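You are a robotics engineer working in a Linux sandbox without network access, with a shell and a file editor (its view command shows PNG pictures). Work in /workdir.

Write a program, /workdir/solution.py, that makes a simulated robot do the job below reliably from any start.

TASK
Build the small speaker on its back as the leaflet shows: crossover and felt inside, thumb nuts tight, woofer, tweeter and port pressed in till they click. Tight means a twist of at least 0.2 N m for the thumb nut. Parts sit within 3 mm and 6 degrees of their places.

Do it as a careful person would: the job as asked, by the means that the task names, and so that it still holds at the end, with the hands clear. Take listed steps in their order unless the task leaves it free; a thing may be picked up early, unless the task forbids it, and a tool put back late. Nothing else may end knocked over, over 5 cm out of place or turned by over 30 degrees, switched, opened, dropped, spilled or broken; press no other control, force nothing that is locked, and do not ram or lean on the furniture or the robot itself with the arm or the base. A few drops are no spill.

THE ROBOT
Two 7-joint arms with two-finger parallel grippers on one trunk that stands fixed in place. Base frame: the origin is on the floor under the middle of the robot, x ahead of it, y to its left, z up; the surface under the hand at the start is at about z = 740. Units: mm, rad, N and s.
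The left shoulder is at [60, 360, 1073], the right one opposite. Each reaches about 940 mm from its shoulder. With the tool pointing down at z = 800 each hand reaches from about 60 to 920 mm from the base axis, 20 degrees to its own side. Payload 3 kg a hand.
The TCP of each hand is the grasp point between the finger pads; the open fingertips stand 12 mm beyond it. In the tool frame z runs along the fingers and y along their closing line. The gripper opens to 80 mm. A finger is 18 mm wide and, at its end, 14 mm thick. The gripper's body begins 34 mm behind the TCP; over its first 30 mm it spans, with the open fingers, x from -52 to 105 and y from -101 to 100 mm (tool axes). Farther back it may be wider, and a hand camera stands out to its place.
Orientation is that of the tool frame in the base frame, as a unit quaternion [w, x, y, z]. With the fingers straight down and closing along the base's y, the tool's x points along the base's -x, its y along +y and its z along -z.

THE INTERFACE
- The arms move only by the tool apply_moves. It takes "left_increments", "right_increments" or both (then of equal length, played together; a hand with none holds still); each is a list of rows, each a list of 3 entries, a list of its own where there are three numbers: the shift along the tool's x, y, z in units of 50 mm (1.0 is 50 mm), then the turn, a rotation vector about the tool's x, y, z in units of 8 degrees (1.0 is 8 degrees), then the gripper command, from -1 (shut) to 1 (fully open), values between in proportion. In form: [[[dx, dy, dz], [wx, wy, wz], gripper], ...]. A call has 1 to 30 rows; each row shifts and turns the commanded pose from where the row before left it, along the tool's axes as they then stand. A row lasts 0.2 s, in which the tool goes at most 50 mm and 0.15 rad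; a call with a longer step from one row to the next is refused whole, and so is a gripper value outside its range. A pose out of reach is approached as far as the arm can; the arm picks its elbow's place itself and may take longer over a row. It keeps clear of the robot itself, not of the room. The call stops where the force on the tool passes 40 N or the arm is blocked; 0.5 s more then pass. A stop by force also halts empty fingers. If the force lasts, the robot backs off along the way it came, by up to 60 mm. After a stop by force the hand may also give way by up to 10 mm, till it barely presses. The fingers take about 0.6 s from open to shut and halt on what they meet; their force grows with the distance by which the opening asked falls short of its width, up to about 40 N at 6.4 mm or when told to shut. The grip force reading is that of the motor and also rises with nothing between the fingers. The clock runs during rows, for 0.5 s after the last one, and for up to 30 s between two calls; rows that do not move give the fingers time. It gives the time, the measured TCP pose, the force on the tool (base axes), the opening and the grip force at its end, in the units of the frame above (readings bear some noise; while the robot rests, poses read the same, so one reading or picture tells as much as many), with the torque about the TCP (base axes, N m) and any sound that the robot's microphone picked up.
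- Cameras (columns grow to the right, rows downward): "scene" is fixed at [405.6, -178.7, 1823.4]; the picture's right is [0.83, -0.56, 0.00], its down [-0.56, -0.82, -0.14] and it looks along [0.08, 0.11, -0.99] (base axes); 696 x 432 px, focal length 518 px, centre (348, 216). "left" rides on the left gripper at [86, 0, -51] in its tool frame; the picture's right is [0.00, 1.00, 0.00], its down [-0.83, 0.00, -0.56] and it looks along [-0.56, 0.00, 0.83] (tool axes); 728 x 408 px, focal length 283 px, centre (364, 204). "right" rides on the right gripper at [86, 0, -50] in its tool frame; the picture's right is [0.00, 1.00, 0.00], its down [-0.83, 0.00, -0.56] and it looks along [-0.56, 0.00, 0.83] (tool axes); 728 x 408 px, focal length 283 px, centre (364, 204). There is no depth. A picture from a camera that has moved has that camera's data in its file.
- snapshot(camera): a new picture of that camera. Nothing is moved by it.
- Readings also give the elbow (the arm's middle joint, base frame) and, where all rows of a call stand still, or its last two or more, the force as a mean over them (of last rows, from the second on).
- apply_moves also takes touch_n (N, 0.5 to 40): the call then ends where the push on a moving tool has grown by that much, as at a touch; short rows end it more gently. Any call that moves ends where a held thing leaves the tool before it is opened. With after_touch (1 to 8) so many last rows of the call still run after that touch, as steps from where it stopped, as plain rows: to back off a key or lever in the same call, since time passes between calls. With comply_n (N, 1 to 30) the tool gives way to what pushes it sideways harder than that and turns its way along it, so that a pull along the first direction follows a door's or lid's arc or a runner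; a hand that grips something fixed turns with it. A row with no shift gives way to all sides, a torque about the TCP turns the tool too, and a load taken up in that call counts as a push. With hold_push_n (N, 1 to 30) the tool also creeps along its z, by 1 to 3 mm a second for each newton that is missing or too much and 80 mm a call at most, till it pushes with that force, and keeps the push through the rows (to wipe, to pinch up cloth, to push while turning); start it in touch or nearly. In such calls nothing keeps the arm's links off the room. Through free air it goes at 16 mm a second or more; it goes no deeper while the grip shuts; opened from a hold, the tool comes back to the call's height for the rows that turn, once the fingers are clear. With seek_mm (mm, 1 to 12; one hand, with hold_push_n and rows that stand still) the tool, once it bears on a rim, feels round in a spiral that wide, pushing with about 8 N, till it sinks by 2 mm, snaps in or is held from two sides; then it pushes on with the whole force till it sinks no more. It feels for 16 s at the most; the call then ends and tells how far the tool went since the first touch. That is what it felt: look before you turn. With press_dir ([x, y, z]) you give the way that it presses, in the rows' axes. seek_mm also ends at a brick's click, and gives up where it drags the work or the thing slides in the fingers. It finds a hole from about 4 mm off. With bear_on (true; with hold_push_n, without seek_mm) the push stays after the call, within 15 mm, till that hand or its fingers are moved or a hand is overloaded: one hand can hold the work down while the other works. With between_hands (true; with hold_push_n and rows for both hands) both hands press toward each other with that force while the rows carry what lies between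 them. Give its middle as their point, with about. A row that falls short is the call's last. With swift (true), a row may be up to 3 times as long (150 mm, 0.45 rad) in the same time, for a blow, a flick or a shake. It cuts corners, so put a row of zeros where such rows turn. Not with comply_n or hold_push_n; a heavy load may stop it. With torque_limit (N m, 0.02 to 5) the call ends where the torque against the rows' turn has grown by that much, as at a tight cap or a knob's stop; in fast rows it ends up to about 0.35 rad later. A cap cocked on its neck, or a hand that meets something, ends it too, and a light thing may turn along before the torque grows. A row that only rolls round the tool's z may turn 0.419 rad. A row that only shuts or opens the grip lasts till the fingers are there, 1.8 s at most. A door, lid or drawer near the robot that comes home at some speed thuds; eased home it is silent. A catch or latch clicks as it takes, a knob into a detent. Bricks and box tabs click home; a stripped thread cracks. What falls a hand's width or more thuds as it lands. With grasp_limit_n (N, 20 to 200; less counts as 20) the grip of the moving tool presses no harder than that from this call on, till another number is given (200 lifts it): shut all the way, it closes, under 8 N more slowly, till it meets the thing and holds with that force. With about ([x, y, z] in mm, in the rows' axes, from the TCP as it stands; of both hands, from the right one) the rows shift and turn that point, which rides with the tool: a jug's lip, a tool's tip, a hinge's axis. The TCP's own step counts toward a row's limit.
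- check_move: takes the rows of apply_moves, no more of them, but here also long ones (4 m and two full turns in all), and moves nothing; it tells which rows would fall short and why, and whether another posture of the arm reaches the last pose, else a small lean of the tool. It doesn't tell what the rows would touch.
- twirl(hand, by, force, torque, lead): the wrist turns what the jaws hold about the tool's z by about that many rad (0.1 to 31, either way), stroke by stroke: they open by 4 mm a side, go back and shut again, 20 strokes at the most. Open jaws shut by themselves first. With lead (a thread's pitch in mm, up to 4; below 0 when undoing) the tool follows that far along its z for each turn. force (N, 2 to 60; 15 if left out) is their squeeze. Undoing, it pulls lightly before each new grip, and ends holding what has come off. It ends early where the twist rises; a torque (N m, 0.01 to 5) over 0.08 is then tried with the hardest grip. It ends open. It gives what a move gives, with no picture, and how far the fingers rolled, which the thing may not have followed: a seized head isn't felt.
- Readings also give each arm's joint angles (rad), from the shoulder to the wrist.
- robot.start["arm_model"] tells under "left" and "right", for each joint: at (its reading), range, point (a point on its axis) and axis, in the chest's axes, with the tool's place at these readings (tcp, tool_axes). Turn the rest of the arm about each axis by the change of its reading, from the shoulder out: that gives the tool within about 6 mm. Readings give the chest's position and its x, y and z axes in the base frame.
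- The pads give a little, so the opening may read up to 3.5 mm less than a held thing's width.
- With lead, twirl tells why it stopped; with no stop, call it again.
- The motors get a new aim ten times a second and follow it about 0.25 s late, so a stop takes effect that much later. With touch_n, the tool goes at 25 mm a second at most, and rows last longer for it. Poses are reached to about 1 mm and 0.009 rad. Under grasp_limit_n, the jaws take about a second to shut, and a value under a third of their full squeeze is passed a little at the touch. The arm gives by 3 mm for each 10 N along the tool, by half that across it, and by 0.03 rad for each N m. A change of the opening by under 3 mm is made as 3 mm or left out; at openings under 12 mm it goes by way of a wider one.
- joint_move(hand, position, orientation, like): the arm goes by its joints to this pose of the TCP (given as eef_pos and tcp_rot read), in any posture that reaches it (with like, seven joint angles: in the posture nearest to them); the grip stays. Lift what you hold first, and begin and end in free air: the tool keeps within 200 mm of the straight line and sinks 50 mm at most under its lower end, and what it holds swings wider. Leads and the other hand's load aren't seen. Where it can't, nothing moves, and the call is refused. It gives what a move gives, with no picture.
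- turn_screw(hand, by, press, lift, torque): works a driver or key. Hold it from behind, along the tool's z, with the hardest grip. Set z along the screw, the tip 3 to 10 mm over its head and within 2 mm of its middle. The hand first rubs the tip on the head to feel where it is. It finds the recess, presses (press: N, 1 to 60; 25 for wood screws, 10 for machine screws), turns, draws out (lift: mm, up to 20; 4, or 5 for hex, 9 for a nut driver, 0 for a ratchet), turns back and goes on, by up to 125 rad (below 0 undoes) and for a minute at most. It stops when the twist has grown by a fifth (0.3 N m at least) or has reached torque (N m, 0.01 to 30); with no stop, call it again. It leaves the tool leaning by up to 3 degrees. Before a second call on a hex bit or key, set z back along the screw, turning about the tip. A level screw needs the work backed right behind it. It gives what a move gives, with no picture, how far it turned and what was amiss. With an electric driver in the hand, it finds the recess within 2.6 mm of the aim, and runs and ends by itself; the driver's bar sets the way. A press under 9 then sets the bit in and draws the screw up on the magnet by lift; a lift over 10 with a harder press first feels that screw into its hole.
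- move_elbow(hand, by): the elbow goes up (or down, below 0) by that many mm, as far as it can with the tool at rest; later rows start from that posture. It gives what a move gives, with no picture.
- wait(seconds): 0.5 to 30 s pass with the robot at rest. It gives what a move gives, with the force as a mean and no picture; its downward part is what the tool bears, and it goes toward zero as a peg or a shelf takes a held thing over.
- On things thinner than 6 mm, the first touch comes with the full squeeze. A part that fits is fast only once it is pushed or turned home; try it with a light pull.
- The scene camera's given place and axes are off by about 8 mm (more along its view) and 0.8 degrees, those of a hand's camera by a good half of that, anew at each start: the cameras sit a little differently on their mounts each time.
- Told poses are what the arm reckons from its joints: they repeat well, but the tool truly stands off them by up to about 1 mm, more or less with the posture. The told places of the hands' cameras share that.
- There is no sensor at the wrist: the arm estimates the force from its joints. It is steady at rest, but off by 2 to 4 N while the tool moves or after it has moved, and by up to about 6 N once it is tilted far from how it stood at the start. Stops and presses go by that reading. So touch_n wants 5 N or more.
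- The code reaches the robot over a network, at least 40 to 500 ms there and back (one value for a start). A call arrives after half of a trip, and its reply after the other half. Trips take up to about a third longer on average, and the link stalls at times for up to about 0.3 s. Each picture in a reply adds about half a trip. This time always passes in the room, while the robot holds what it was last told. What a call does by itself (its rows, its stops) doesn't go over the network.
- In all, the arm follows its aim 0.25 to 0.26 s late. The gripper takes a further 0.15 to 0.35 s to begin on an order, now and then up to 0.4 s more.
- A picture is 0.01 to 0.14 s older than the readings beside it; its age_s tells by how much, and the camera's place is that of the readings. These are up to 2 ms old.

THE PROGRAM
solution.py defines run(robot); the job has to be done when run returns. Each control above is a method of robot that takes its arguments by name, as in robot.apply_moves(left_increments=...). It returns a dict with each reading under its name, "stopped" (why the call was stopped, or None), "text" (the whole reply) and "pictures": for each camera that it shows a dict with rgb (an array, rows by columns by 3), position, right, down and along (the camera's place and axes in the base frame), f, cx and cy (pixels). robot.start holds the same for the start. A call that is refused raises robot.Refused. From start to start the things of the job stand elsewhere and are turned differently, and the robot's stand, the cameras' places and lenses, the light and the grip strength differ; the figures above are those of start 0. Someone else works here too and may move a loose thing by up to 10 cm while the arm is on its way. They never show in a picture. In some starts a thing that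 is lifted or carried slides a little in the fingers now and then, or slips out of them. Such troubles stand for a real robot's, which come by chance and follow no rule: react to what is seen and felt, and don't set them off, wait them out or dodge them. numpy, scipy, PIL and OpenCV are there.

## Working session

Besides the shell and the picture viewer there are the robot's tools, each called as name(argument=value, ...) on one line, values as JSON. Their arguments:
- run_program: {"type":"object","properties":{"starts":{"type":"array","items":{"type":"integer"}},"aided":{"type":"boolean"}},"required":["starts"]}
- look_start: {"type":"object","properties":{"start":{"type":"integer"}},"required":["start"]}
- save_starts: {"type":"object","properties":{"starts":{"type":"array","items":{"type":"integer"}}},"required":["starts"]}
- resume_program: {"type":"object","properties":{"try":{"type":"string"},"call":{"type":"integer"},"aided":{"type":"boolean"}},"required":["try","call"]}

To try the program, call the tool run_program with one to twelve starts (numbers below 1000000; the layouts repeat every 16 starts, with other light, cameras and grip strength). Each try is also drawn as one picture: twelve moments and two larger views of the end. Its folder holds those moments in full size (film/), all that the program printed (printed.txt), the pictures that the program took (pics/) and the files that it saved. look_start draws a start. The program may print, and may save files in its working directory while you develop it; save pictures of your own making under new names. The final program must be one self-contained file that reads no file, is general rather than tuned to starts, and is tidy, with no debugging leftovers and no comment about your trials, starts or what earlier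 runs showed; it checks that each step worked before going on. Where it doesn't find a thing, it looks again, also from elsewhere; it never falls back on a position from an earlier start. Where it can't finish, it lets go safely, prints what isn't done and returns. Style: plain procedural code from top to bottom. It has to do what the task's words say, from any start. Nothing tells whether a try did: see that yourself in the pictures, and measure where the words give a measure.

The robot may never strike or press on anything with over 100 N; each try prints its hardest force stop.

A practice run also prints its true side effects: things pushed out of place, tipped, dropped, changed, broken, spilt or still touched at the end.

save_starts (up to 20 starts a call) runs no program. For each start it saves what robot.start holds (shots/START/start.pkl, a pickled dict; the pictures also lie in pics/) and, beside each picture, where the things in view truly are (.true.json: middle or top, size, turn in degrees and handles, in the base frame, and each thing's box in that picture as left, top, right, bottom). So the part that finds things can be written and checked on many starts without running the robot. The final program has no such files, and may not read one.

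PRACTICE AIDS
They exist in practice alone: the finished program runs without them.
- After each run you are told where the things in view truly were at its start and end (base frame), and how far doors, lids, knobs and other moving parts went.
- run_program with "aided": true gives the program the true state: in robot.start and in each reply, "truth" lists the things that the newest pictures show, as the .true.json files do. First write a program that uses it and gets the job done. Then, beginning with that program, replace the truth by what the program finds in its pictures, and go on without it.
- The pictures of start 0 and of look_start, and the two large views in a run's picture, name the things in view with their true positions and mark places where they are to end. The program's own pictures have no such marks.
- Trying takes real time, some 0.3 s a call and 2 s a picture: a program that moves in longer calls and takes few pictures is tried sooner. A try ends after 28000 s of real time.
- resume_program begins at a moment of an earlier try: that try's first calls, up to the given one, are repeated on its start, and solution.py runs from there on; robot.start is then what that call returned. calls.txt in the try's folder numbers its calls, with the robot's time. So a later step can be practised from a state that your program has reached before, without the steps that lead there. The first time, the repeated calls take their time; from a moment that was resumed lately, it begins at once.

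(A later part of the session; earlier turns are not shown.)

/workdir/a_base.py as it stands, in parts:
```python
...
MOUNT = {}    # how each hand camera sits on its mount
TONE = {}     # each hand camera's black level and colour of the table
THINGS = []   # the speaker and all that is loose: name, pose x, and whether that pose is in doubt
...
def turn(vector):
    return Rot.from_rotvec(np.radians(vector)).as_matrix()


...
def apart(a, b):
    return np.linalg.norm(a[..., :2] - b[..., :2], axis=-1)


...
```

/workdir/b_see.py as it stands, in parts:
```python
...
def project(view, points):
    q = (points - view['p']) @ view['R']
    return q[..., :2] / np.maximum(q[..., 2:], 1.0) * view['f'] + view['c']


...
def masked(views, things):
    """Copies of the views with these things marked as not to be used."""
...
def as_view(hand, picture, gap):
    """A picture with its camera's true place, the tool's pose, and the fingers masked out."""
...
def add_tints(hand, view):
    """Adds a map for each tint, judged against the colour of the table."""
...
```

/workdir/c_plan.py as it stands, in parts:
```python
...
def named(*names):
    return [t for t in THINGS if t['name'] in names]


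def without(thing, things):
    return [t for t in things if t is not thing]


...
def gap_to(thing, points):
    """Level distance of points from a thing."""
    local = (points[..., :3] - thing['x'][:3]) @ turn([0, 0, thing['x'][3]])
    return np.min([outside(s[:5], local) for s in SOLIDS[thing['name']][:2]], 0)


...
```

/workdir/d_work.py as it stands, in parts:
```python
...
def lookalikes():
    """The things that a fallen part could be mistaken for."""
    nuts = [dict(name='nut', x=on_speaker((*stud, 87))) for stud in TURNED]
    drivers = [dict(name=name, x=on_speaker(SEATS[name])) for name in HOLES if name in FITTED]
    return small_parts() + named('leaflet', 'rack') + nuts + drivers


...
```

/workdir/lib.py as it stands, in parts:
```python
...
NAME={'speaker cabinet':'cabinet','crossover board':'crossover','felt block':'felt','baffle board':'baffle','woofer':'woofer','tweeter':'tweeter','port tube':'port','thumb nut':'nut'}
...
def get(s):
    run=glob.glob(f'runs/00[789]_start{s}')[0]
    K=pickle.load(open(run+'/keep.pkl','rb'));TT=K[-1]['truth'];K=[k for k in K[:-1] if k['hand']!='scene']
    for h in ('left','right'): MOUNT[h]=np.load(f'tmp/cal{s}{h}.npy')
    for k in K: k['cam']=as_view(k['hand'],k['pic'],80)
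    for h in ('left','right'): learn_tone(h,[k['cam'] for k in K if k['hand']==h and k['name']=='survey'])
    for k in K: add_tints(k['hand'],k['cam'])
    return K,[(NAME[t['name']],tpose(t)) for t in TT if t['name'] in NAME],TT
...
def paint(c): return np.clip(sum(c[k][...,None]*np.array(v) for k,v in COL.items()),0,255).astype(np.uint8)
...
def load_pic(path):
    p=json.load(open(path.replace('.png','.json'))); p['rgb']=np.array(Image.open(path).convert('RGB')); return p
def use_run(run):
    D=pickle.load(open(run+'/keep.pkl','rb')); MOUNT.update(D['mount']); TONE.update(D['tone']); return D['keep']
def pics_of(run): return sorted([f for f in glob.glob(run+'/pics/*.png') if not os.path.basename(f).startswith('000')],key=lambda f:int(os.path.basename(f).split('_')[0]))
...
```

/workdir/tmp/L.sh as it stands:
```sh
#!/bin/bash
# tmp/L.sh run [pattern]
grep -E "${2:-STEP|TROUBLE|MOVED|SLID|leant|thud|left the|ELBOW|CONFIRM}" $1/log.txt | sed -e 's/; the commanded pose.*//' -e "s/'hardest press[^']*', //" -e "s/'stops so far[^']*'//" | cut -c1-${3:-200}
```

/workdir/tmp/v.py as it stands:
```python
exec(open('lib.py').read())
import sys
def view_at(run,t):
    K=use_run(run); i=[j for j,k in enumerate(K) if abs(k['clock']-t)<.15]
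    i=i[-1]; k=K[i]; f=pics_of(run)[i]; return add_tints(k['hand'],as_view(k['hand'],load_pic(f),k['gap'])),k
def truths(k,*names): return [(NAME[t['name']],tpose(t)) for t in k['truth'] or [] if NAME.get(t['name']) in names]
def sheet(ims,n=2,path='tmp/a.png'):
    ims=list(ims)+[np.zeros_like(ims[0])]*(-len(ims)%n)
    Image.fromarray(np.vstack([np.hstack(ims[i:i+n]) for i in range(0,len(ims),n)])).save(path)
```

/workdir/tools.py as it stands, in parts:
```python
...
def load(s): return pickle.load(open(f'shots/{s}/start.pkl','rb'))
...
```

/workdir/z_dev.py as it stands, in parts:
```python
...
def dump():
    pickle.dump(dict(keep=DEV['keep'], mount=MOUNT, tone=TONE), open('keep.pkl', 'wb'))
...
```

run_program(starts=[14,11,4], aided=true)

```text
start 14: the program ran to its end; ended at 740 s after 315 calls; force stops 0; side effects: none; picture: runs/027_start14/film.png
truly, at the start (base frame, mm): speaker cabinet middle [668.0, -210.0, 789.0], turned -90.0 degrees; crossover board middle [655.0, -67.0, 754.0], turned -95.0 degrees; felt block middle [757.0, -62.0, 753.0], turned -71.0 degrees; baffle board middle [690.0, -405.0, 766.0], turned -80.0 degrees; woofer middle [628.0, 40.0, 759.0], turned 59.0 degrees; tweeter middle [718.0, 29.0, 752.0], turned 140.0 degrees; port tube middle [428.0, -44.0, 758.0], turned 75.0 degrees; thumb nut middle [503.0, -285.0, 747.0], turned 118.0 degrees; thumb nut middle [481.0, -64.0, 747.0], turned 119.0 degrees; thumb nut middle [448.0, -419.0, 747.0], turned 108.0 degrees; thumb nut middle [438.0, -202.0, 747.0], turned 89.0 degrees; short glass valve middle [641.0, 205.0, 788.0], turned -90.0 degrees; metal valve middle [703.0, 145.0, 779.0], turned -90.0 degrees; transformer module middle [703.0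, 205.0, 775.0], turned -90.0 degrees; control knob middle [572.0, 181.0, 754.0], turned -90.0 degrees; short glass valve middle [703.0, 265.0, 788.0], turned -90.0 degrees
truly, at the end (base frame, mm): speaker cabinet middle [668.0, -210.0, 789.0], turned -90.0 degrees; crossover board middle [655.0, -67.0, 754.0], turned -95.0 degrees; felt block middle [757.0, -62.0, 753.0], turned -71.0 degrees; baffle board middle [690.0, -405.0, 766.0], turned -80.0 degrees; woofer middle [378.0, -172.0, 764.0], turned -7.0 degrees; tweeter middle [384.0, 1.0, 752.0], turned 135.0 degrees; port tube middle [369.0, -72.0, 758.0], turned -157.0 degrees; thumb nut middle [503.0, -285.0, 747.0], turned 118.0 degrees; thumb nut middle [539.0, -37.0, 747.0], turned 58.0 degrees; thumb nut middle [448.0, -419.0, 747.0], turned 108.0 degrees; thumb nut middle [503.0, -119.0, 747.0], turned 138.0 degrees; baffle rest middle [669.0, -409.0, 751.0], turned -80.0 degrees; lamp lens middle [572.0, 134.0, 754.0], turned -90.0 degrees; leaflet middle [934.0, -200.0, 873.0], turned -90.0 degrees
right: the fingers missed the woofer
right: a move of the left hand ended early: out of reach
right: a move of the left hand ended early: out of reach
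right: a move of the left hand ended early: out of reach
right: a move of the left hand ended early: out of reach
Clearing the hands: a move of the left hand ended early: out of reach
Not done: right

start 11: the program ran to its end; ended at 1001 s after 440 calls; force stops 0; side effects: none; picture: runs/027_start11/film.png
truly, at the start (base frame, mm): speaker cabinet middle [678.0, -108.0, 789.0], turned -81.0 degrees; crossover board middle [403.0, -85.0, 754.0], turned 166.0 degrees; felt block middle [770.0, 89.0, 753.0], turned -96.0 degrees; baffle board middle [705.0, -292.0, 766.0], turned -87.0 degrees; woofer middle [672.0, 62.0, 759.0], turned 23.0 degrees; tweeter middle [584.0, 88.0, 752.0], turned -22.0 degrees; port tube middle [485.0, -97.0, 758.0], turned -165.0 degrees; thumb nut middle [693.0, 138.0, 747.0], turned -69.0 degrees; thumb nut middle [523.0, 72.0, 747.0], turned -106.0 degrees; thumb nut middle [481.0, -41.0, 747.0], turned -146.0 degrees; thumb nut middle [554.0, -289.0, 747.0], turned -41.0 degrees; lamp lens middle [572.0, 234.0, 754.0], turned -90.0 degrees; baffle rest middle [683.0, -293.0, 751.0], turned -87.0 degrees; short glass valve middle [641.0, 305.0, 788.0], turned -90.0 degrees; metal valve middle [703.0, 245.0, 779.0], turned -90.0 degrees; control knob middle [572.0, 281.0, 754.0], turned -90.0 degrees
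truly, at the end (base frame, mm): speaker cabinet middle [678.0, -108.0, 789.0], turned -81.0 degrees; crossover board middle [404.0, -85.0, 754.0], turned 165.0 degrees; felt block middle [784.0, 84.0, 753.0], turned -107.0 degrees; baffle board middle [705.0, -292.0, 766.0], turned -87.0 degrees; woofer middle [438.0, -191.0, 759.0], turned 171.0 degrees; tweeter middle [749.0, 137.0, 759.0], turned 25.0 degrees; port tube middle [445.0, 6.0, 758.0], turned 2.0 degrees; thumb nut middle [717.0, 161.0, 747.0], turned -24.0 degrees; thumb nut middle [532.0, 56.0, 747.0], turned -99.0 degrees; thumb nut middle [561.0, -123.0, 753.0], turned -4.0 degrees; thumb nut middle [554.0, -289.0, 747.0], turned -41.0 degrees; baffle rest middle [683.0, -293.0, 751.0], turned -87.0 degrees; valve rack middle [670.0, 305.0, 750.0], turned -90.0 degrees; leaflet middle [924.0, 3.0, 873.0], turned -91.0 degrees; metal valve middle [765.0, 365.0, 779.0], turned -90.0 degrees
right: the right hand did not get down: stopped in row 29 (right hand): the arm was blocked (forearm on something outside); the commanded pose is now the measured one
right: a move of the right hand ended early: stopped in row 2 (right hand): the arm was blocked; the commanded pose is now the measured one
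right: a move of the right hand ended early: stopped in row 2 (right hand): the arm was blocked; the commanded pose is now the measured one
right: the fingers missed the port
right: the fingers missed the tweeter
Clearing the hands: a move of the left hand ended early: stopped in row 16 (left hand): the held thing left the tool; the commanded pose is now the measured one
Not done: right

start 4: the program ran to its end; ended at 1444 s after 581 calls; force stops 0; side effects: none; picture: runs/027_start4/film.png
truly, at the start (base frame, mm): speaker cabinet middle [643.0, -86.0, 789.0], turned -85.0 degrees; crossover board middle [795.0, -139.0, 754.0], turned -100.0 degrees; felt block middle [718.0, 126.0, 753.0], turned -162.0 degrees; baffle board middle [591.0, -308.0, 766.0], turned -85.0 degrees; woofer middle [435.0, 44.0, 759.0], turned -49.0 degrees; tweeter middle [625.0, 104.0, 752.0], turned -32.0 degrees; port tube middle [698.0, 49.0, 758.0], turned 72.0 degrees; thumb nut middle [542.0, -202.0, 747.0], turned -136.0 degrees; thumb nut middle [787.0, 12.0, 747.0], turned 137.0 degrees; thumb nut middle [409.0, -174.0, 747.0], turned -169.0 degrees; thumb nut middle [459.0, -37.0, 747.0], turned 14.0 degrees; baffle rest middle [570.0, -310.0, 751.0], turned -85.0 degrees; short glass valve middle [641.0, 305.0, 788.0], turned -90.0 degrees; lamp lens middle [572.0, 234.0, 754.0], turned -90.0 degrees; control knob middle [572.0, 281.0, 754.0], turned -90.0 degrees; metal valve middle [703.0, 245.0, 779.0], turned -90.0 degrees
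truly, at the end (base frame, mm): speaker cabinet middle [643.0, -86.0, 789.0], turned -85.0 degrees; crossover board middle [795.0, -139.0, 754.0], turned -100.0 degrees; felt block middle [718.0, 126.0, 753.0], turned -162.0 degrees; baffle board middle [591.0, -308.0, 766.0], turned -85.0 degrees; woofer middle [436.0, -130.0, 764.0], turned -60.0 degrees; tweeter middle [566.0, 152.0, 752.0], turned -21.0 degrees; port tube middle [493.0, 81.0, 758.0], turned 144.0 degrees; thumb nut middle [542.0, -202.0, 747.0], turned -136.0 degrees; thumb nut middle [787.0, 12.0, 747.0], turned 137.0 degrees; thumb nut middle [469.0, -100.0, 747.0], turned 72.0 degrees; thumb nut middle [442.0, -8.0, 747.0], turned -143.0 degrees; baffle rest middle [570.0, -310.0, 751.0], turned -85.0 degrees; control knob middle [572.0, 375.0, 754.0], turned -90.0 degrees; control knob middle [572.0, 328.0, 754.0], turned -90.0 degrees; short glass valve middle [641.0, 305.0, 788.0], turned -90.0 degrees; control knob middle [572.0, 281.0, 754.0], turned -90.0 degrees
right: the fingers missed the woofer
right: a move of the left hand ended early: stopped in row 9 (left hand): the held thing left the tool; the commanded pose is now the measured one
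right: the woofer slipped out
right: a move of the left hand ended early: stopped in row 9 (left hand): the held thing left the tool; the commanded pose is now the measured one
right: the port could not be stood upright
Not done: right
```

```bash
cd /workdir; for s in 14 11 4; do echo == $s; tmp/L.sh runs/027_start$s 'STEP|TROUBLE|EXAMINE|relocate|picked|put down|fallen|leant' 210 | sed -e 's/np.float64//g' -e 's/\([0-9]\.[0-9]\)[0-9]*/\1/g' -e 's/  */ /g' | head -64; done
```

```text
== 14
 43.2 STEP topple
 55.7 TROUBLE sabotage the woofer is not where it was
 72.8 picked port right [427.7 -44.9 782. 40. -0. -0. ] err [ 0.1 -0.1 -0.5 -0.1 0.2 0.1] width 29.2 [0.1, -1.0, 0.2]
 102.4 picked tweeter right [717.6 28.1 770. 40. -0. -0. ] err [ 0.2 0.1 0. 0.1 -0. 0.1] width 40.0 [0.2, -0.6, -1.3]
 141.6 picked nut right [ 437.9 -202.7 754.5 25. -0. -0. ] err [-0. -0.1 0. 0.1 -0.2 -0. ] width 22.5 [-0.7, -0.4, -0.8]
 178.4 picked nut right [480.3 -64.8 754.5 35. -0. -0. ] err [ 0.1 0.4 -0.2 -0.2 0.1 0.1] width 23.8 [-0.8, -0.1, -0.8]
 262.2 fallen port [374. -78. 740. 0. 0. 0.] 0.3 [ 5. -6. 0. -0.] tilt 180
 289.8 EXAMINE woofer [571. -29.1 758.4 0. -46.7 -41.7] [ 0.6 -1.9 8.1 0. ] tilt 0
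 304.2 EXAMINE tweeter [ 384.6 0.9 764. -0. -180. -0.4] [ 0.6 -0.1 0. -0. ] tilt 180
 316.5 EXAMINE nut [557.7 -23.6 794.4 0. -92.4 34.6] [25.2 10.9 46.3 0. ] tilt 180
 328.2 EXAMINE nut [ 506.1 -115.9 756.2 0. 86.6 66.8] [-2.2 -1. 6.8 -0. ] tilt 180
 342.7 EXAMINE port [ 366.6 -74.5 777.8 0. -110.6 -131.4] [-0.8 -0.5 2. -0. ] tilt 180
 342.7 STEP right
 409.4 fallen port [374. -78. 740. 0. 0. 0.] 0.3 [ 5. -6. 0. -0.] tilt 180
 443.8 EXAMINE woofer [573.2 -30.9 757.7 0. -43. -49.4] [ 1.6 -1.8 6.6 0. ] tilt 0
 443.8 relocate woofer [573.2 -30.9 757.7 0. -43. -49.4] ((6.7), 'left', array([ 595.5, -4.9, 776.9, -133.7, -19.7, -26.1]), (13.3))
 464.8 picked woofer left [ 595.5 -4.9 776.9 -133.7 -19.7 -26.1] err [-0.2 -0.6 2.2 0.2 0.1 -0.3] width 56.2 [1.2, -0.6, 1.4]
 482.4 put down woofer [433.7 91.5 779.9 -44.9 -23.2 23.2] z 787.6 [2.9, -1.9, -2.7]
 504.9 EXAMINE woofer [406.9 98.4 758.2 0. -56. 44.3] [-0. -3.8 0.3 -0. ] tilt 72
 504.9 relocate woofer [406.9 98.4 758.2 0. -56. 44.3] ((6.7), 'left', array([435.8, 75.4, 773.9, -37. , -34. , 27.9]), (19.9))
 528.6 picked woofer left [435.8 75.4 773.9 -37. -34. 27.9] err [ 1.3 0.9 1.3 0. -0.1 -0. ] width 57.1 [2.7, -1.6, -1.2]
 545.4 put down woofer [ 413. -158.5 782. -36.6 19.3 -14.3] z 785.9 [-0.7, 0.2, 1.4]
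 567.2 EXAMINE woofer [ 405.9 -150.7 787.9 0. -138.1 39. ] [-2.3 0.2 13.6 -0. ] tilt 0
 567.2 relocate woofer [ 405.9 -150.7 787.9 0. -138.1 39. ] ((6.4), 'right', array([ 429.7, -157.9, 765.4, -8.9, -41.4, 16. ]), (24.4))
 586.6 picked woofer right [ 429.7 -157.9 765.4 -8.9 -41.4 16. ] err [ 1.8 0.8 -0.6 -0. -0.3 -0. ] width 54.4 [-1.3, -3.6, 3.2]
 606.2 put down woofer [422.4 116.1 774.8 53.4 14.3 19.3] z 778.4 [-0.8, -1.5, -0.3]
 620.8 EXAMINE woofer [396.9 106.3 757.6 0. -66. -10.6] [-8.9 -5.9 1.1 -0. ] tilt 72
 620.8 relocate woofer [396.9 106.3 757.6 0. -66. -10.6] ((6.6), 'left', array([432.2, 112.4, 775.9, 1.5, -41.8, -11.3]), (34.0))
 644.7 picked woofer left [432.2 112.4 775.9 1.5 -41.8 -11.3] err [-2.1 0.3 0.9 0. -0.4 0. ] width 59.5 [1.3, -1.1, -1.8]
 663.7 put down woofer [ 412.4 -157.5 780.5 -46. 16.7 -17.3] z 785.6 [0.2, -0.8, 2.1]
 684.8 EXAMINE woofer [ 394.4 -162.6 778.1 0. 8.4 -179.6] [ 0.4 -0.5 0.1 0. ] tilt 180
 684.8 relocate woofer [ 394.4 -162.6 778.1 0. 8.4 -179.6] ((-1.0), 'left', array([ 394.3, -160.5, 761.8, -100.7, 1.5, -21.8]), (11.3))
 706.6 picked woofer left [ 394.3 -160.5 761.8 -100.7 1.5 -21.8] err [-0.4 2. 3.3 0.1 -0.2 -0.1] width 46.4 [1.1, -1.2, 8.1]
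 706.6 TROUBLE right the fingers missed the woofer
 726.4 put down woofer [ 403.2 -160.4 777.2 -116. 10.3 45. ] z 779.1 [1.8, 0.1, 0.1]
 732.8 TROUBLE right a move of the left hand ended early: out of reach
 734.7 TROUBLE right a move of the left hand ended early: out of reach
 737.4 TROUBLE right a move of the left hand ended early: out of reach
 739.2 TROUBLE right a move of the left hand ended early: out of reach
== 11
 39.8 STEP topple
 55.5 picked woofer right [671.2 60.5 784. 35. -0. -0. ] err [-0.1 0.4 0. 0. 0. 0. ] width 56.2 [0.0, 1.1, -1.5]
 85.0 picked port right [484.1 -97.4 782. 30. -0. -0. ] err [-0.2 -0. -0.4 -0.1 0. -0.1] width 29.5 [0.0, -0.3, -0.5]
 113.6 picked tweeter right [583.3 86.4 770. 40. -0. -0. ] err [-0.5 -0.1 0.2 -0.1 -0.1 -0.1] width 40.0 [-1.2, 0.0, -0.8]
 139.2 picked nut right [480.6 -41.6 754.5 35. -0. -0. ] err [0. 0.3 0.3 0.2 0.1 0. ] width 24.1 [-0.4, -0.5, 0.7]
 171.5 picked nut right [516.1 70.5 754.5 25. -0. -0. ] err [-0.4 0.2 0.4 -0. 0.1 0. ] width 24.1 [-2.0, -0.4, -0.4]
 241.2 EXAMINE woofer [465.6 135.9 758. 0. 62.4 30. ] [-3.4 -0.8 0.7 -0. ] tilt 72
 251.9 EXAMINE port [401.1 -76.1 755.1 0. 47.2 -74.9] [10.5 -6.9 1.6 -0. ] tilt 83
 263.8 EXAMINE tweeter [ 563.2 73.3 764. -0. -179.3 -11.2] [-1.8 -1.6 -0. -0. ] tilt 180
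 273.9 EXAMINE nut [537.4 51.2 752.8 0. 38.9 -84.9] [2.5 1.5 5.4 0. ] tilt 0
 284.7 EXAMINE nut [ 564.3 -115.5 754.2 0. -36.3 92.3] [ 5.8 1. 0.1 -0. ] tilt 131
 284.7 STEP right
 333.8 EXAMINE woofer [422.6 125.5 759.2 0. -73.7 -1. ] [-12.2 -3.2 0.5 -0. ] tilt 72
 333.8 relocate woofer [422.6 125.5 759.2 0. -73.7 -1. ] ((6.5), 'left', array([460. , 126.5, 773.6, -6. , -44.1, -4.6]), (34.0))
 356.2 picked woofer left [460. 126.5 773.6 -6. -44.1 -4.6] err [ 0.8 -0.4 1.1 -0.1 0.1 0.1] width 59.0 [-2.7, 0.7, -2.3]
 375.6 put down woofer [ 459.9 -189.3 782.4 -53.2 14.4 -19.2] z 785.8 [-2.9, 0.4, 1.7]
 396.3 EXAMINE woofer [ 436.7 -192.2 778.1 -0. 179.6 8.7] [-1.3 -1.2 0.1 -0. ] tilt 180
 396.3 relocate woofer [ 436.7 -192.2 778.1 -0. 179.6 8.7] ((3.9), 'right', array([ 434.1, -192.3, 757.3, 2.9, 26.5, 1.3]), (14.0))
 410.1 EXTRA right ['the right forearm leant on something, up to 47 N', , 'stopped in row 29 (right hand): the arm was blocked (forearm on something outside)
 410.1 TROUBLE right the right hand did not get down: stopped in row 29 (right hand): the arm was blocked (forearm on something outside)
 410.9 EXTRA right ['the right forearm leant on something, up to 25 N', ]
 411.8 EXTRA right ['the right forearm leant on something, up to 32 N', , 'stopped in row 2 (right hand): the arm was blocked
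 411.8 TROUBLE right a move of the right hand ended early: stopped in row 2 (right hand): the arm was blocked
 412.7 EXTRA right ['the right forearm leant on something, up to 26 N', , 'stopped in row 2 (right hand): the arm was blocked
 412.7 TROUBLE right a move of the right hand ended early: stopped in row 2 (right hand): the arm was blocked
 477.4 fallen woofer [ 418. -158. 740. 0. 0. 0.] 0.1 [-20. 33. 0. -0.] tilt 180
 508.3 EXAMINE port [402.4 -76.1 752.5 0. 48.6 -68.4] [11. -7.5 0.4 -0. ] tilt 83
 508.3 relocate port [402.4 -76.1 752.5 0. 48.6 -68.4] ((7.2), 'left', array([382.3, -47.9, 761. , -54.3, 16.6, -24. ]), (12.2))
 529.0 picked port left [382.3 -47.9 761. -54.3 16.6 -24. ] err [-1.2 -0.8 0.7 0.1 0.1 0.2] width 41.5 [-2.8, 0.0, 1.7]
 545.2 put down port [442.4 8.7 778.3 -54.1 -22.7 31.5] z 775.2 [-1.2, 0.7, -2.2]
 567.4 EXAMINE port [422.2 2.8 749.5 0. -57.3 -43.2] [0.9 0.1 2.1 0. ] tilt 79
 567.4 relocate port [422.2 2.8 749.5 0. -57.3 -43.2] ((6.7), 'right', array([450.5, 23.7, 764.3, 43.1, -37.5, -23.7]), (22.0))
 583.9 picked port right [450.5 23.7 764.3 43.1 -37.5 -23.7] err [-0.2 2.4 0.3 -0.1 -0.2 -0. ] width 29.2 [-1.4, -0.2, -0.6]
 600.3 put down port [444.5 79.2 778.9 45.1 16.9 17. ] z 783.4 [-2.1, 0.0, 0.9]
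 615.5 EXAMINE port [ 440.3 71.5 788.7 0. -79.2 -126.5] [-0.8 -1.7 15.2 -0. ] tilt 0
 615.5 relocate port [ 440.3 71.5 788.7 0. -79.2 -126.5] ((6.2), 'left', array([ 450.7, 88.1, 767.4, -122. , -17.2, -27.6]), (12.2))
 638.1 picked port left [ 450.7 88.1 767.4 -122. -17.2 -27.6] err [ 0.2 -0.1 2.2 -0.1 0.1 0.2] width 0.0 [-2.1, 0.0, 0.5]
 638.1 TROUBLE right the fingers missed the port
 701.1 fallen woofer [ 418. -158. 740. 0. 0. 0.] 0.1 [-20. 33. 0. -0.] tilt 180
 733.3 EXAMINE port [ 374.5 1.2 789.5 0. -86.4 -125.8] [-0.8 -3. 15.5 -0. ] tilt 0
 733.3 relocate port [ 374.5 1.2 789.5 0. -86.4 -125.8] ((6.0), 'right', array([385.5, 17.2, 767.8, 55.3, -25. , -36.2]), (34.0))
 750.6 picked port right [385.5 17.2 767.8 55.3 -25. -36.2] err [-1.3 -1.9 -0.7 -0.1 0.1 0.1] width 29.5 [-1.7, 0.1, -2.1]
 768.1 put down port [430.9 88.1 762.4 55.4 13.5 19.9] z 765.0 [-2.2, -0.8, 1.1]
 781.7 EXAMINE port [441. 105.8 749.8 0. 43.9 65.9] [-1.8 -0.9 0.1 -0. ] tilt 79
 781.7 relocate port [441. 105.8 749.8 0. 43.9 65.9] ((7.2), 'right', array([422. , 77.4, 760.8, 56.7, 16.4, 23.9]), (12.5))
 798.7 picked port right [422. 77.4 760.8 56.7 16.4 23.9] err [ 0. -1.4 0.7 -0.1 -0. 0.2] width 29.4 [-1.3, 0.2, 0.1]
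 819.1 put down port [443.5 108.7 778.1 41.9 -29. -26.1] z 780.4 [0.2, -0.9, -2.4]
 834.4 EXAMINE port [ 438.4 98.2 788.1 0. -76.2 -131.5] [-0.4 -1.5 14.2 -0. ] tilt 0
 834.4 relocate port [ 438.4 98.2 788.1 0. -76.2 -131.5] ((5.9), 'left', array([ 447.5, 113.9, 766.6, -120.1, -16. , -27.3]), (13.8))
 857.5 picked port left [ 447.5 113.9 766.6 -120.1 -16. -27.3] err [-0.4 0.4 -1.5 -0.1 0. -0.1] width 29.2 [-1.8, -1.1, 1.5]
 875.8 put down port [425.2 114.8 760.6 -45. -25.8 25.6] z 766.3 [1.2, -1.8, 0.8]
 897.3 EXAMINE port [413.4 129.6 749.5 0. -52.5 53.4] [ 1.6 -1.8 1.2 -0. ] tilt 79
 897.3 relocate port [413.4 129.6 749.5 0. -52.5 53.4] ((6.7), 'left', array([438.1, 104. , 762.7, -39.9, -28.6, 33.8]), (27.1))
 918.3 picked port left [438.1 104. 762.7 -39.9 -28.6 33.8] err [-1. 1.1 -0.5 0.3 -0.1 0.1] width 29.5 [-0.1, -1.0, -1.9]
 936.6 put down port [446.6 5.5 778.9 37. 19.2 14.4] z 779.8 [-1.2, -2.0, 3.4]
 956.5 EXAMINE port [449.2 7.6 740. 0. 0. 0. ] [ 4.2 1.6 0. -0. ] tilt 0
 967.4 EXAMINE tweeter [ 565.1 74.5 764. 0. 0.1 -179.5] [ 0.1 -0.4 0. 0. ] tilt 180
 967.4 relocate tweeter [ 565.1 74.5 764. 0. 0.1 -179.5] ((-0.0), 'left', array([565.7, 79.8, 763.8, 95.1, -5.7, -47.4]), (13.0))
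 991.2 picked tweeter left [565.7 79.8 763.8 95.1 -5.7 -47.4] err [ 1.9 1.9 1.7 -0.1 0.3 0. ] width 29.9 [-2.1, 0.1, 5.7]
 991.2 TROUBLE right the fingers missed the tweeter
== 4
 46.1 STEP topple
 65.8 picked woofer right [435.1 44.4 784. 45. -0. -0. ] err [-0.1 0.1 0.3 0. 0. -0.1] width 56.8 [-0.1, 0.7, 2.3]
 99.9 picked port right [699. 48.6 782. -65. -0. -0. ] err [0.2 0.1 0.2 0. 0. 0. ] width 29.3 [0.9, -1.0, 2.7]
 126.9 TROUBLE sabotage the tweeter is not where it was
 143.4 picked nut right [459.8 -37.4 754.5 -15. -0. -0. ] err [-0.1 -0.5 -0.2 -0.2 0.2 0.1] width 22.5 [-1.0, 0.1, -0.9]
 174.1 picked nut right [ 409.1 -173.9 754.5 30. -0. -0. ] err [-0.1 -0.9 0.5 0. -0.1 0.1] width 22.5 [-0.3, 0.1, 3.0]
 243.7 EXAMINE woofer [450.8 65.7 758.9 0. 59.5 41.6] [-2. 0.3 0.6 0. ] tilt 72
 256.7 EXAMINE port [474.5 27.6 768.9 0. 79.2 -49.2] [-23.8 18.1 14.9 -0. ] tilt 79
 269.0 EXAMINE tweeter [ 562.8 149.2 770.6 0. -127.6 -91.9] [ 0.6 -0.1 7.6 -0. ] tilt 0
 281.0 EXAMINE nut [443.7 -3.9 755.5 0. 53.5 92.8] [-1.6 -1.7 6.4 -0. ] tilt 180
 293.6 EXAMINE nut [471.8 -96.8 754.9 0. 80. 70. ] [-2.3 -1.2 5.9 0. ] tilt 180
 293.6 STEP right
 349.4 EXAMINE woofer [410.7 45.9 757.9 0. -64.8 -17.8] [-10.4 -4.4 1.2 0. ] tilt 72
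 349.4 relocate woofer [410.7 45.9 757.9 0. -64.8 -17.8] ((6.4), 'left', array([445.2, 56.1, 775.9, 5.7, -40.5, -17.1]), (13.3))
 372.6 picked woofer left [445.2 56.1 775.9 5.7 -40.5 -17.1] err [ 0.2 -1.3 2.3 0.1 0.2 -0.2] width 28.0 [-2.1, 2.6, 0.4]
 372.6 TROUBLE right the fingers missed the woofer
 423.9 EXAMINE woofer [417.2 42.4 760.1 0. 75.5 -7.9] [-2.1 -1.7 0.7 0. ] tilt 72
 423.9 relocate woofer [417.2 42.4 760.1 0. 75.5 -7.9] ((7.1), 'left', array([380.9, 45.7, 773.4, -11.9, 34.3, 1.8]), (16.7))
 445.9 picked woofer left [380.9 45.7 773.4 -11.9 34.3 1.8] err [ 0.2 0.6 -0.3 -0. 0.2 -0.1] width 55.9 [-0.5, 2.4, 1.2]
 448.5 TROUBLE right a move of the left hand ended early: stopped in row 9 (left hand): the held thing left the tool
 501.0 EXAMINE woofer [345.4 -1. 759.1 0. -6.3 72.9] [-1. -1.1 0.6 0. ] tilt 72
 501.0 relocate woofer [345.4 -1. 759.1 0. -6.3 72.9] ((7.0), 'right', array([349.1, -36.8, 774. , 88.5, -8.7, 33.3]), (17.7))
 518.5 picked woofer right [349.1 -36.8 774. 88.5 -8.7 33.3] err [ 0.7 0.3 -1.3 -0.2 -0.1 0.2] width 56.8 [2.4, -1.4, 1.3]
 534.9 put down woofer [415.1 78.8 780.1 55.1 -19.6 -28.2] z 782.1 [1.0, 2.6, 1.1]
 551.2 EXAMINE woofer [ 422.8 62.4 787.8 0. 24.9 -143.3] [ 1.9 -3. 13.1 -0. ] tilt 0
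 551.2 relocate woofer [ 422.8 62.4 787.8 0. 24.9 -143.3] ((6.8), 'left', array([419.2, 84.5, 764.9, -77.5, 2.7, -30.8]), (12.4))
 575.0 picked woofer left [419.2 84.5 764.9 -77.5 2.7 -30.8] err [-1.1 -0.1 0.7 -0. 0.1 0.1] width 56.6 [-2.6, 1.5, 1.0]
 593.8 put down woofer [396.6 102.4 774.1 -46. -25.9 26.8] z 774.3 [-3.7, 0.6, 1.6]
 617.1 EXAMINE woofer [381.9 116.4 758.3 0. -56. 46.8] [ 0.8 -1.2 -0.1 -0. ] tilt 72
 617.1 relocate woofer [381.9 116.4 758.3 0. -56. 46.8] ((6.7), 'left', array([410.3, 92.5, 773.1, -37.8, -33. , 29.2]), (18.2))
 640.6 picked woofer left [410.3 92.5 773.1 -37.8 -33. 29.2] err [-1.4 2.1 -0.2 0.1 -0. -0.1] width 57.4 [-1.0, 1.3, 2.3]
 658.1 put down woofer [ 400.1 -160.4 781.6 -52.1 14.7 -19. ] z 778.6 [-1.5, 3.5, -0.5]
 658.1 TROUBLE right the woofer slipped out
 729.7 fallen woofer [ 446. -120. 740. 0. 0. 0.] 0.3 [10. 10. -5. 0.] tilt 72
 761.6 EXAMINE port [476.7 4.2 749.5 0. -27.1 -66.3] [ 0.1 1. 2.2 -0. ] tilt 79
 761.6 relocate port [476.7 4.2 749.5 0. -27.1 -66.3] ((6.6), 'right', array([489.5, 36.8, 764.5, 60.8, -12.9, -42.5]), (30.1))
 778.5 picked port right [489.5 36.8 764.5 60.8 -12.9 -42.5] err [ 2.4 0.4 -0.3 -0. 0. -0.2] width 29.5 [2.0, 0.0, -1.5]
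 796.5 put down port [489.4 79.9 778.7 43.4 17.4 16.5] z 783.1 [1.0, 1.8, 4.6]
 812.4 EXAMINE port [ 486. 71. 790.3 0. -86.2 -123.8] [-1. -1.8 16.5 -0. ] tilt 0
 812.4 relocate port [ 486. 71. 790.3 0. -86.2 -123.8] ((4.7), 'left', array([497.4, 87.8, 768.7, 58.5, -22.9, -37.5]), (18.0))
 835.6 picked port left [497.4 87.8 768.7 58.5 -22.9 -37.5] err [-0.3 0.6 1.9 -0.1 0.1 0.1] width 29.5 [-1.3, 0.3, 0.0]
 856.1 put down port [504.5 101.4 763.3 57. 15.8 18.3] z 769.1 [-1.9, 2.9, 2.7]
 878.9 EXAMINE port [518.7 123.6 749.5 0. 46.4 61.5] [-0.8 -0.4 0.5 -0. ] tilt 79
 878.9 relocate port [518.7 123.6 749.5 0. 46.4 61.5] ((6.6), 'right', array([498.8, 96.3, 762.2, 47.2, 11.7, 24.8]), (13.3))
 897.7 picked port right [498.8 96.3 762.2 47.2 11.7 24.8] err [-0.1 -1.1 0. -0.2 0. 0.1] width 29.8 [1.4, 1.6, 2.9]
 915.6 put down port [490. 79.1 777.7 43.9 -29.3 -29.1] z 779.4 [-0.6, 0.9, 0.3]
 933.0 EXAMINE port [ 484.1 70.2 788.6 0. -64.3 -139.8] [ 0.4 -1.7 14.4 -0. ] tilt 0
 933.0 relocate port [ 484.1 70.2 788.6 0. -64.3 -139.8] ((5.3), 'left', array([ 491. , 85.1, 766.6, -114.9, -10.5, -22.7]), (34.0))
 957.4 picked port left [ 491. 85.1 766.6 -114.9 -10.5 -22.7] err [ 0.8 1.3 0.3 0.1 -0.2 -0. ] width 29.5 [-1.9, 0.5, 0.0]
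 960.1 TROUBLE right a move of the left hand ended early: stopped in row 9 (left hand): the held thing left the tool
1031.3 fallen woofer [ 446. -120. 740. 0. 0. 0.] 0.3 [10. 10. -5. 0.] tilt 72
1062.8 EXAMINE port [466.7 58.7 749.6 0. -34.8 -63.4] [-0.1 1.7 2. -0. ] tilt 79
1062.8 relocate port [466.7 58.7 749.6 0. -34.8 -63.4] ((6.1), 'left', array([483.2, 89.8, 764.1, 53.7, -17.3, -41. ]), (29.0))
1084.7 picked port left [483.2 89.8 764.1 53.7 -17.3 -41. ] err [ 1.3 1. 0. -0.1 -0. 0.2] width 29.5 [-2.1, 3.6, 0.0]
1104.0 put down port [489.5 79.9 778.8 66.1 9.7 21.9] z 783.0 [-1.9, 3.4, 0.1]
1130.0 EXAMINE port [ 483.6 72.2 792.6 -0. -97.2 -119.2] [-1.3 -1.6 18.4 -0. ] tilt 0
1130.0 relocate port [ 483.6 72.2 792.6 -0. -97.2 -119.2] ((5.4), 'left', array([495.6, 86.8, 770.8, 50.6, -27.9, -34. ]), (21.0))
1152.1 picked port left [495.6 86.8 770.8 50.6 -27.9 -34. ] err [ 0.1 0.5 -0.2 0.2 0.2 -0.1] width 29.5 [-1.1, 1.7, -0.1]
1171.3 put down port [507.5 101.4 762.5 50.7 15.1 18.7] z 768.5 [-2.5, 2.3, 1.2]
1194.7 EXAMINE port [522.7 120. 749.7 0. 48.5 61.7] [-0.2 -0.8 0.3 -0. ] tilt 79
1194.7 relocate port [522.7 120. 749.7 0. 48.5 61.7] ((6.1), 'right', array([501.5, 94. , 762.4, 57.2, 19.4, 14.3]), (13.0))
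1210.2 picked port right [501.5 94. 762.4 57.2 19.4 14.3] err [ 0.7 -0.8 1.3 -0.1 -0.2 0. ] width 29.8 [0.1, -0.9, 1.8]
1227.7 put down port [474.9 80.7 778.1 46.1 -31.5 -32.2] z 779.9 [-1.0, 0.2, 0.8]
1242.5 EXAMINE port [ 469.9 72.9 789.6 0. -82.1 -131.4] [-1. -1.7 15.3 0. ] tilt 0
```

```bash
cd /workdir && cat > tmp/ex.py <<'EOF'
# gathers the examine views of runs into tmp/exams.pkl
exec(open('tmp/v.py').read())
import re
out=[]
for run in sorted(sum((glob.glob('runs/'+p) for p in sys.argv[1:]),[])):
    K=use_run(run); P=pics_of(run); last=[]
    for line in open(run+'/log.txt'):
        w=line.split()
        if w[1]=='pic': last.append(int(w[2]))
        if w[1]=='EXAMINE':
            name=w[2]; ks=[K[i] for i in last[-3:]]
            pics=[load_pic(P[i]) for i in last[-3:]]
            mid=np.mean([k['at'][:3]+turn([0,0,k['at'][3]])@[40,0,0] for k in ks],0)
            thing=min([t for t in ks[0]['things'] if t['name']==name],key=lambda t:apart(t['x'],mid))
            T=[t for k in ks for t in k['truth'] if NAME.get(t['name'])==name]
            if not T: continue
            t=min(T,key=lambda t:apart(np.array(t['centre']),thing['x']))
            out.append(dict(run=run,clock=w[0],name=name,hand=ks[0]['hand'],pics=pics,gap=ks[0]['gap'],mount=dict(MOUNT),tone=dict(TONE),things=ks[0]['things'],guess=thing['x'],true=t))
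pickle.dump(out,open('tmp/exams.pkl','wb')); print(len(out))
import collections; print(collections.Counter((e['name'],e['true']['tilt']) for e in out))
EOF
python tmp/ex.py '027*'; cat > tmp/exv.py <<'EOF'
exec(open('tmp/v.py').read())
E=pickle.load(open('tmp/exams.pkl','rb'))
def views_of(e):
    MOUNT.update(e['mount']); TONE.update(e['tone'])
    THINGS[:]=e['things']; thing=[t for t in THINGS if t['x'] is e['guess']][0]
    views=[add_tints(e['hand'],as_view(e['hand'],p,e['gap'])) for p in e['pics']]
    beside = [t for t in named('cabinet', 'speaker', 'baffle') if gap_to(t, e['guess']) > 0]
    return masked(views, without(thing, lookalikes() + beside))
def crop(v,c,im,r=50,s=2):
    u=project(v,np.array(c,float)); M=np.array([[s,0,(r-u[0])*s],[0,s,(r-u[1])*s]])
    return cv2.warpAffine(np.clip(im,0,255).astype(np.uint8),M,(2*r*s,2*r*s),flags=cv2.INTER_CUBIC)
EOF
cat > tmp/t3.py <<'EOF'
exec(open('tmp/exv.py').read())
seen={}; ims=[]
for e in E:
    key=(e['name'],round(e['true']['tilt']/20))
    if key in seen: continue
    seen[key]=e
for key in sorted(seen):
    e=seen[key]; V=views_of(e); print(key,e['run'],e['clock'])
    ims.append(np.hstack([crop(v,e['true']['centre'],v['image'],44) for v in V]+[crop(V[1],e['true']['centre'],paint(V[1]),44)]))
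sheet(ims,2)
EOF
python tmp/t3.py
```

```text
47
Counter({('port', 79): 10, ('woofer', 72): 9, ('port', 0): 9, ('woofer', 0): 4, ('nut', 180): 4, ('tweeter', 180): 3, ('port', 83): 2, ('woofer', 180): 2, ('nut', 0): 1, ('nut', 131): 1, ('port', 180): 1, ('tweeter', 0): 1})
('nut', 0) runs/027_start11 273.9
('nut', 7) runs/027_start11 284.7
('nut', 9) runs/027_start14 316.5
('port', 0) runs/027_start11 615.5
('port', 4) runs/027_start11 251.9
('port', 9) runs/027_start14 342.7
('tweeter', 0) runs/027_start4 269.0
('tweeter', 9) runs/027_start11 263.8
('woofer', 0) runs/027_start14 289.8
('woofer', 4) runs/027_start11 241.2
('woofer', 9) runs/027_start11 396.3
```

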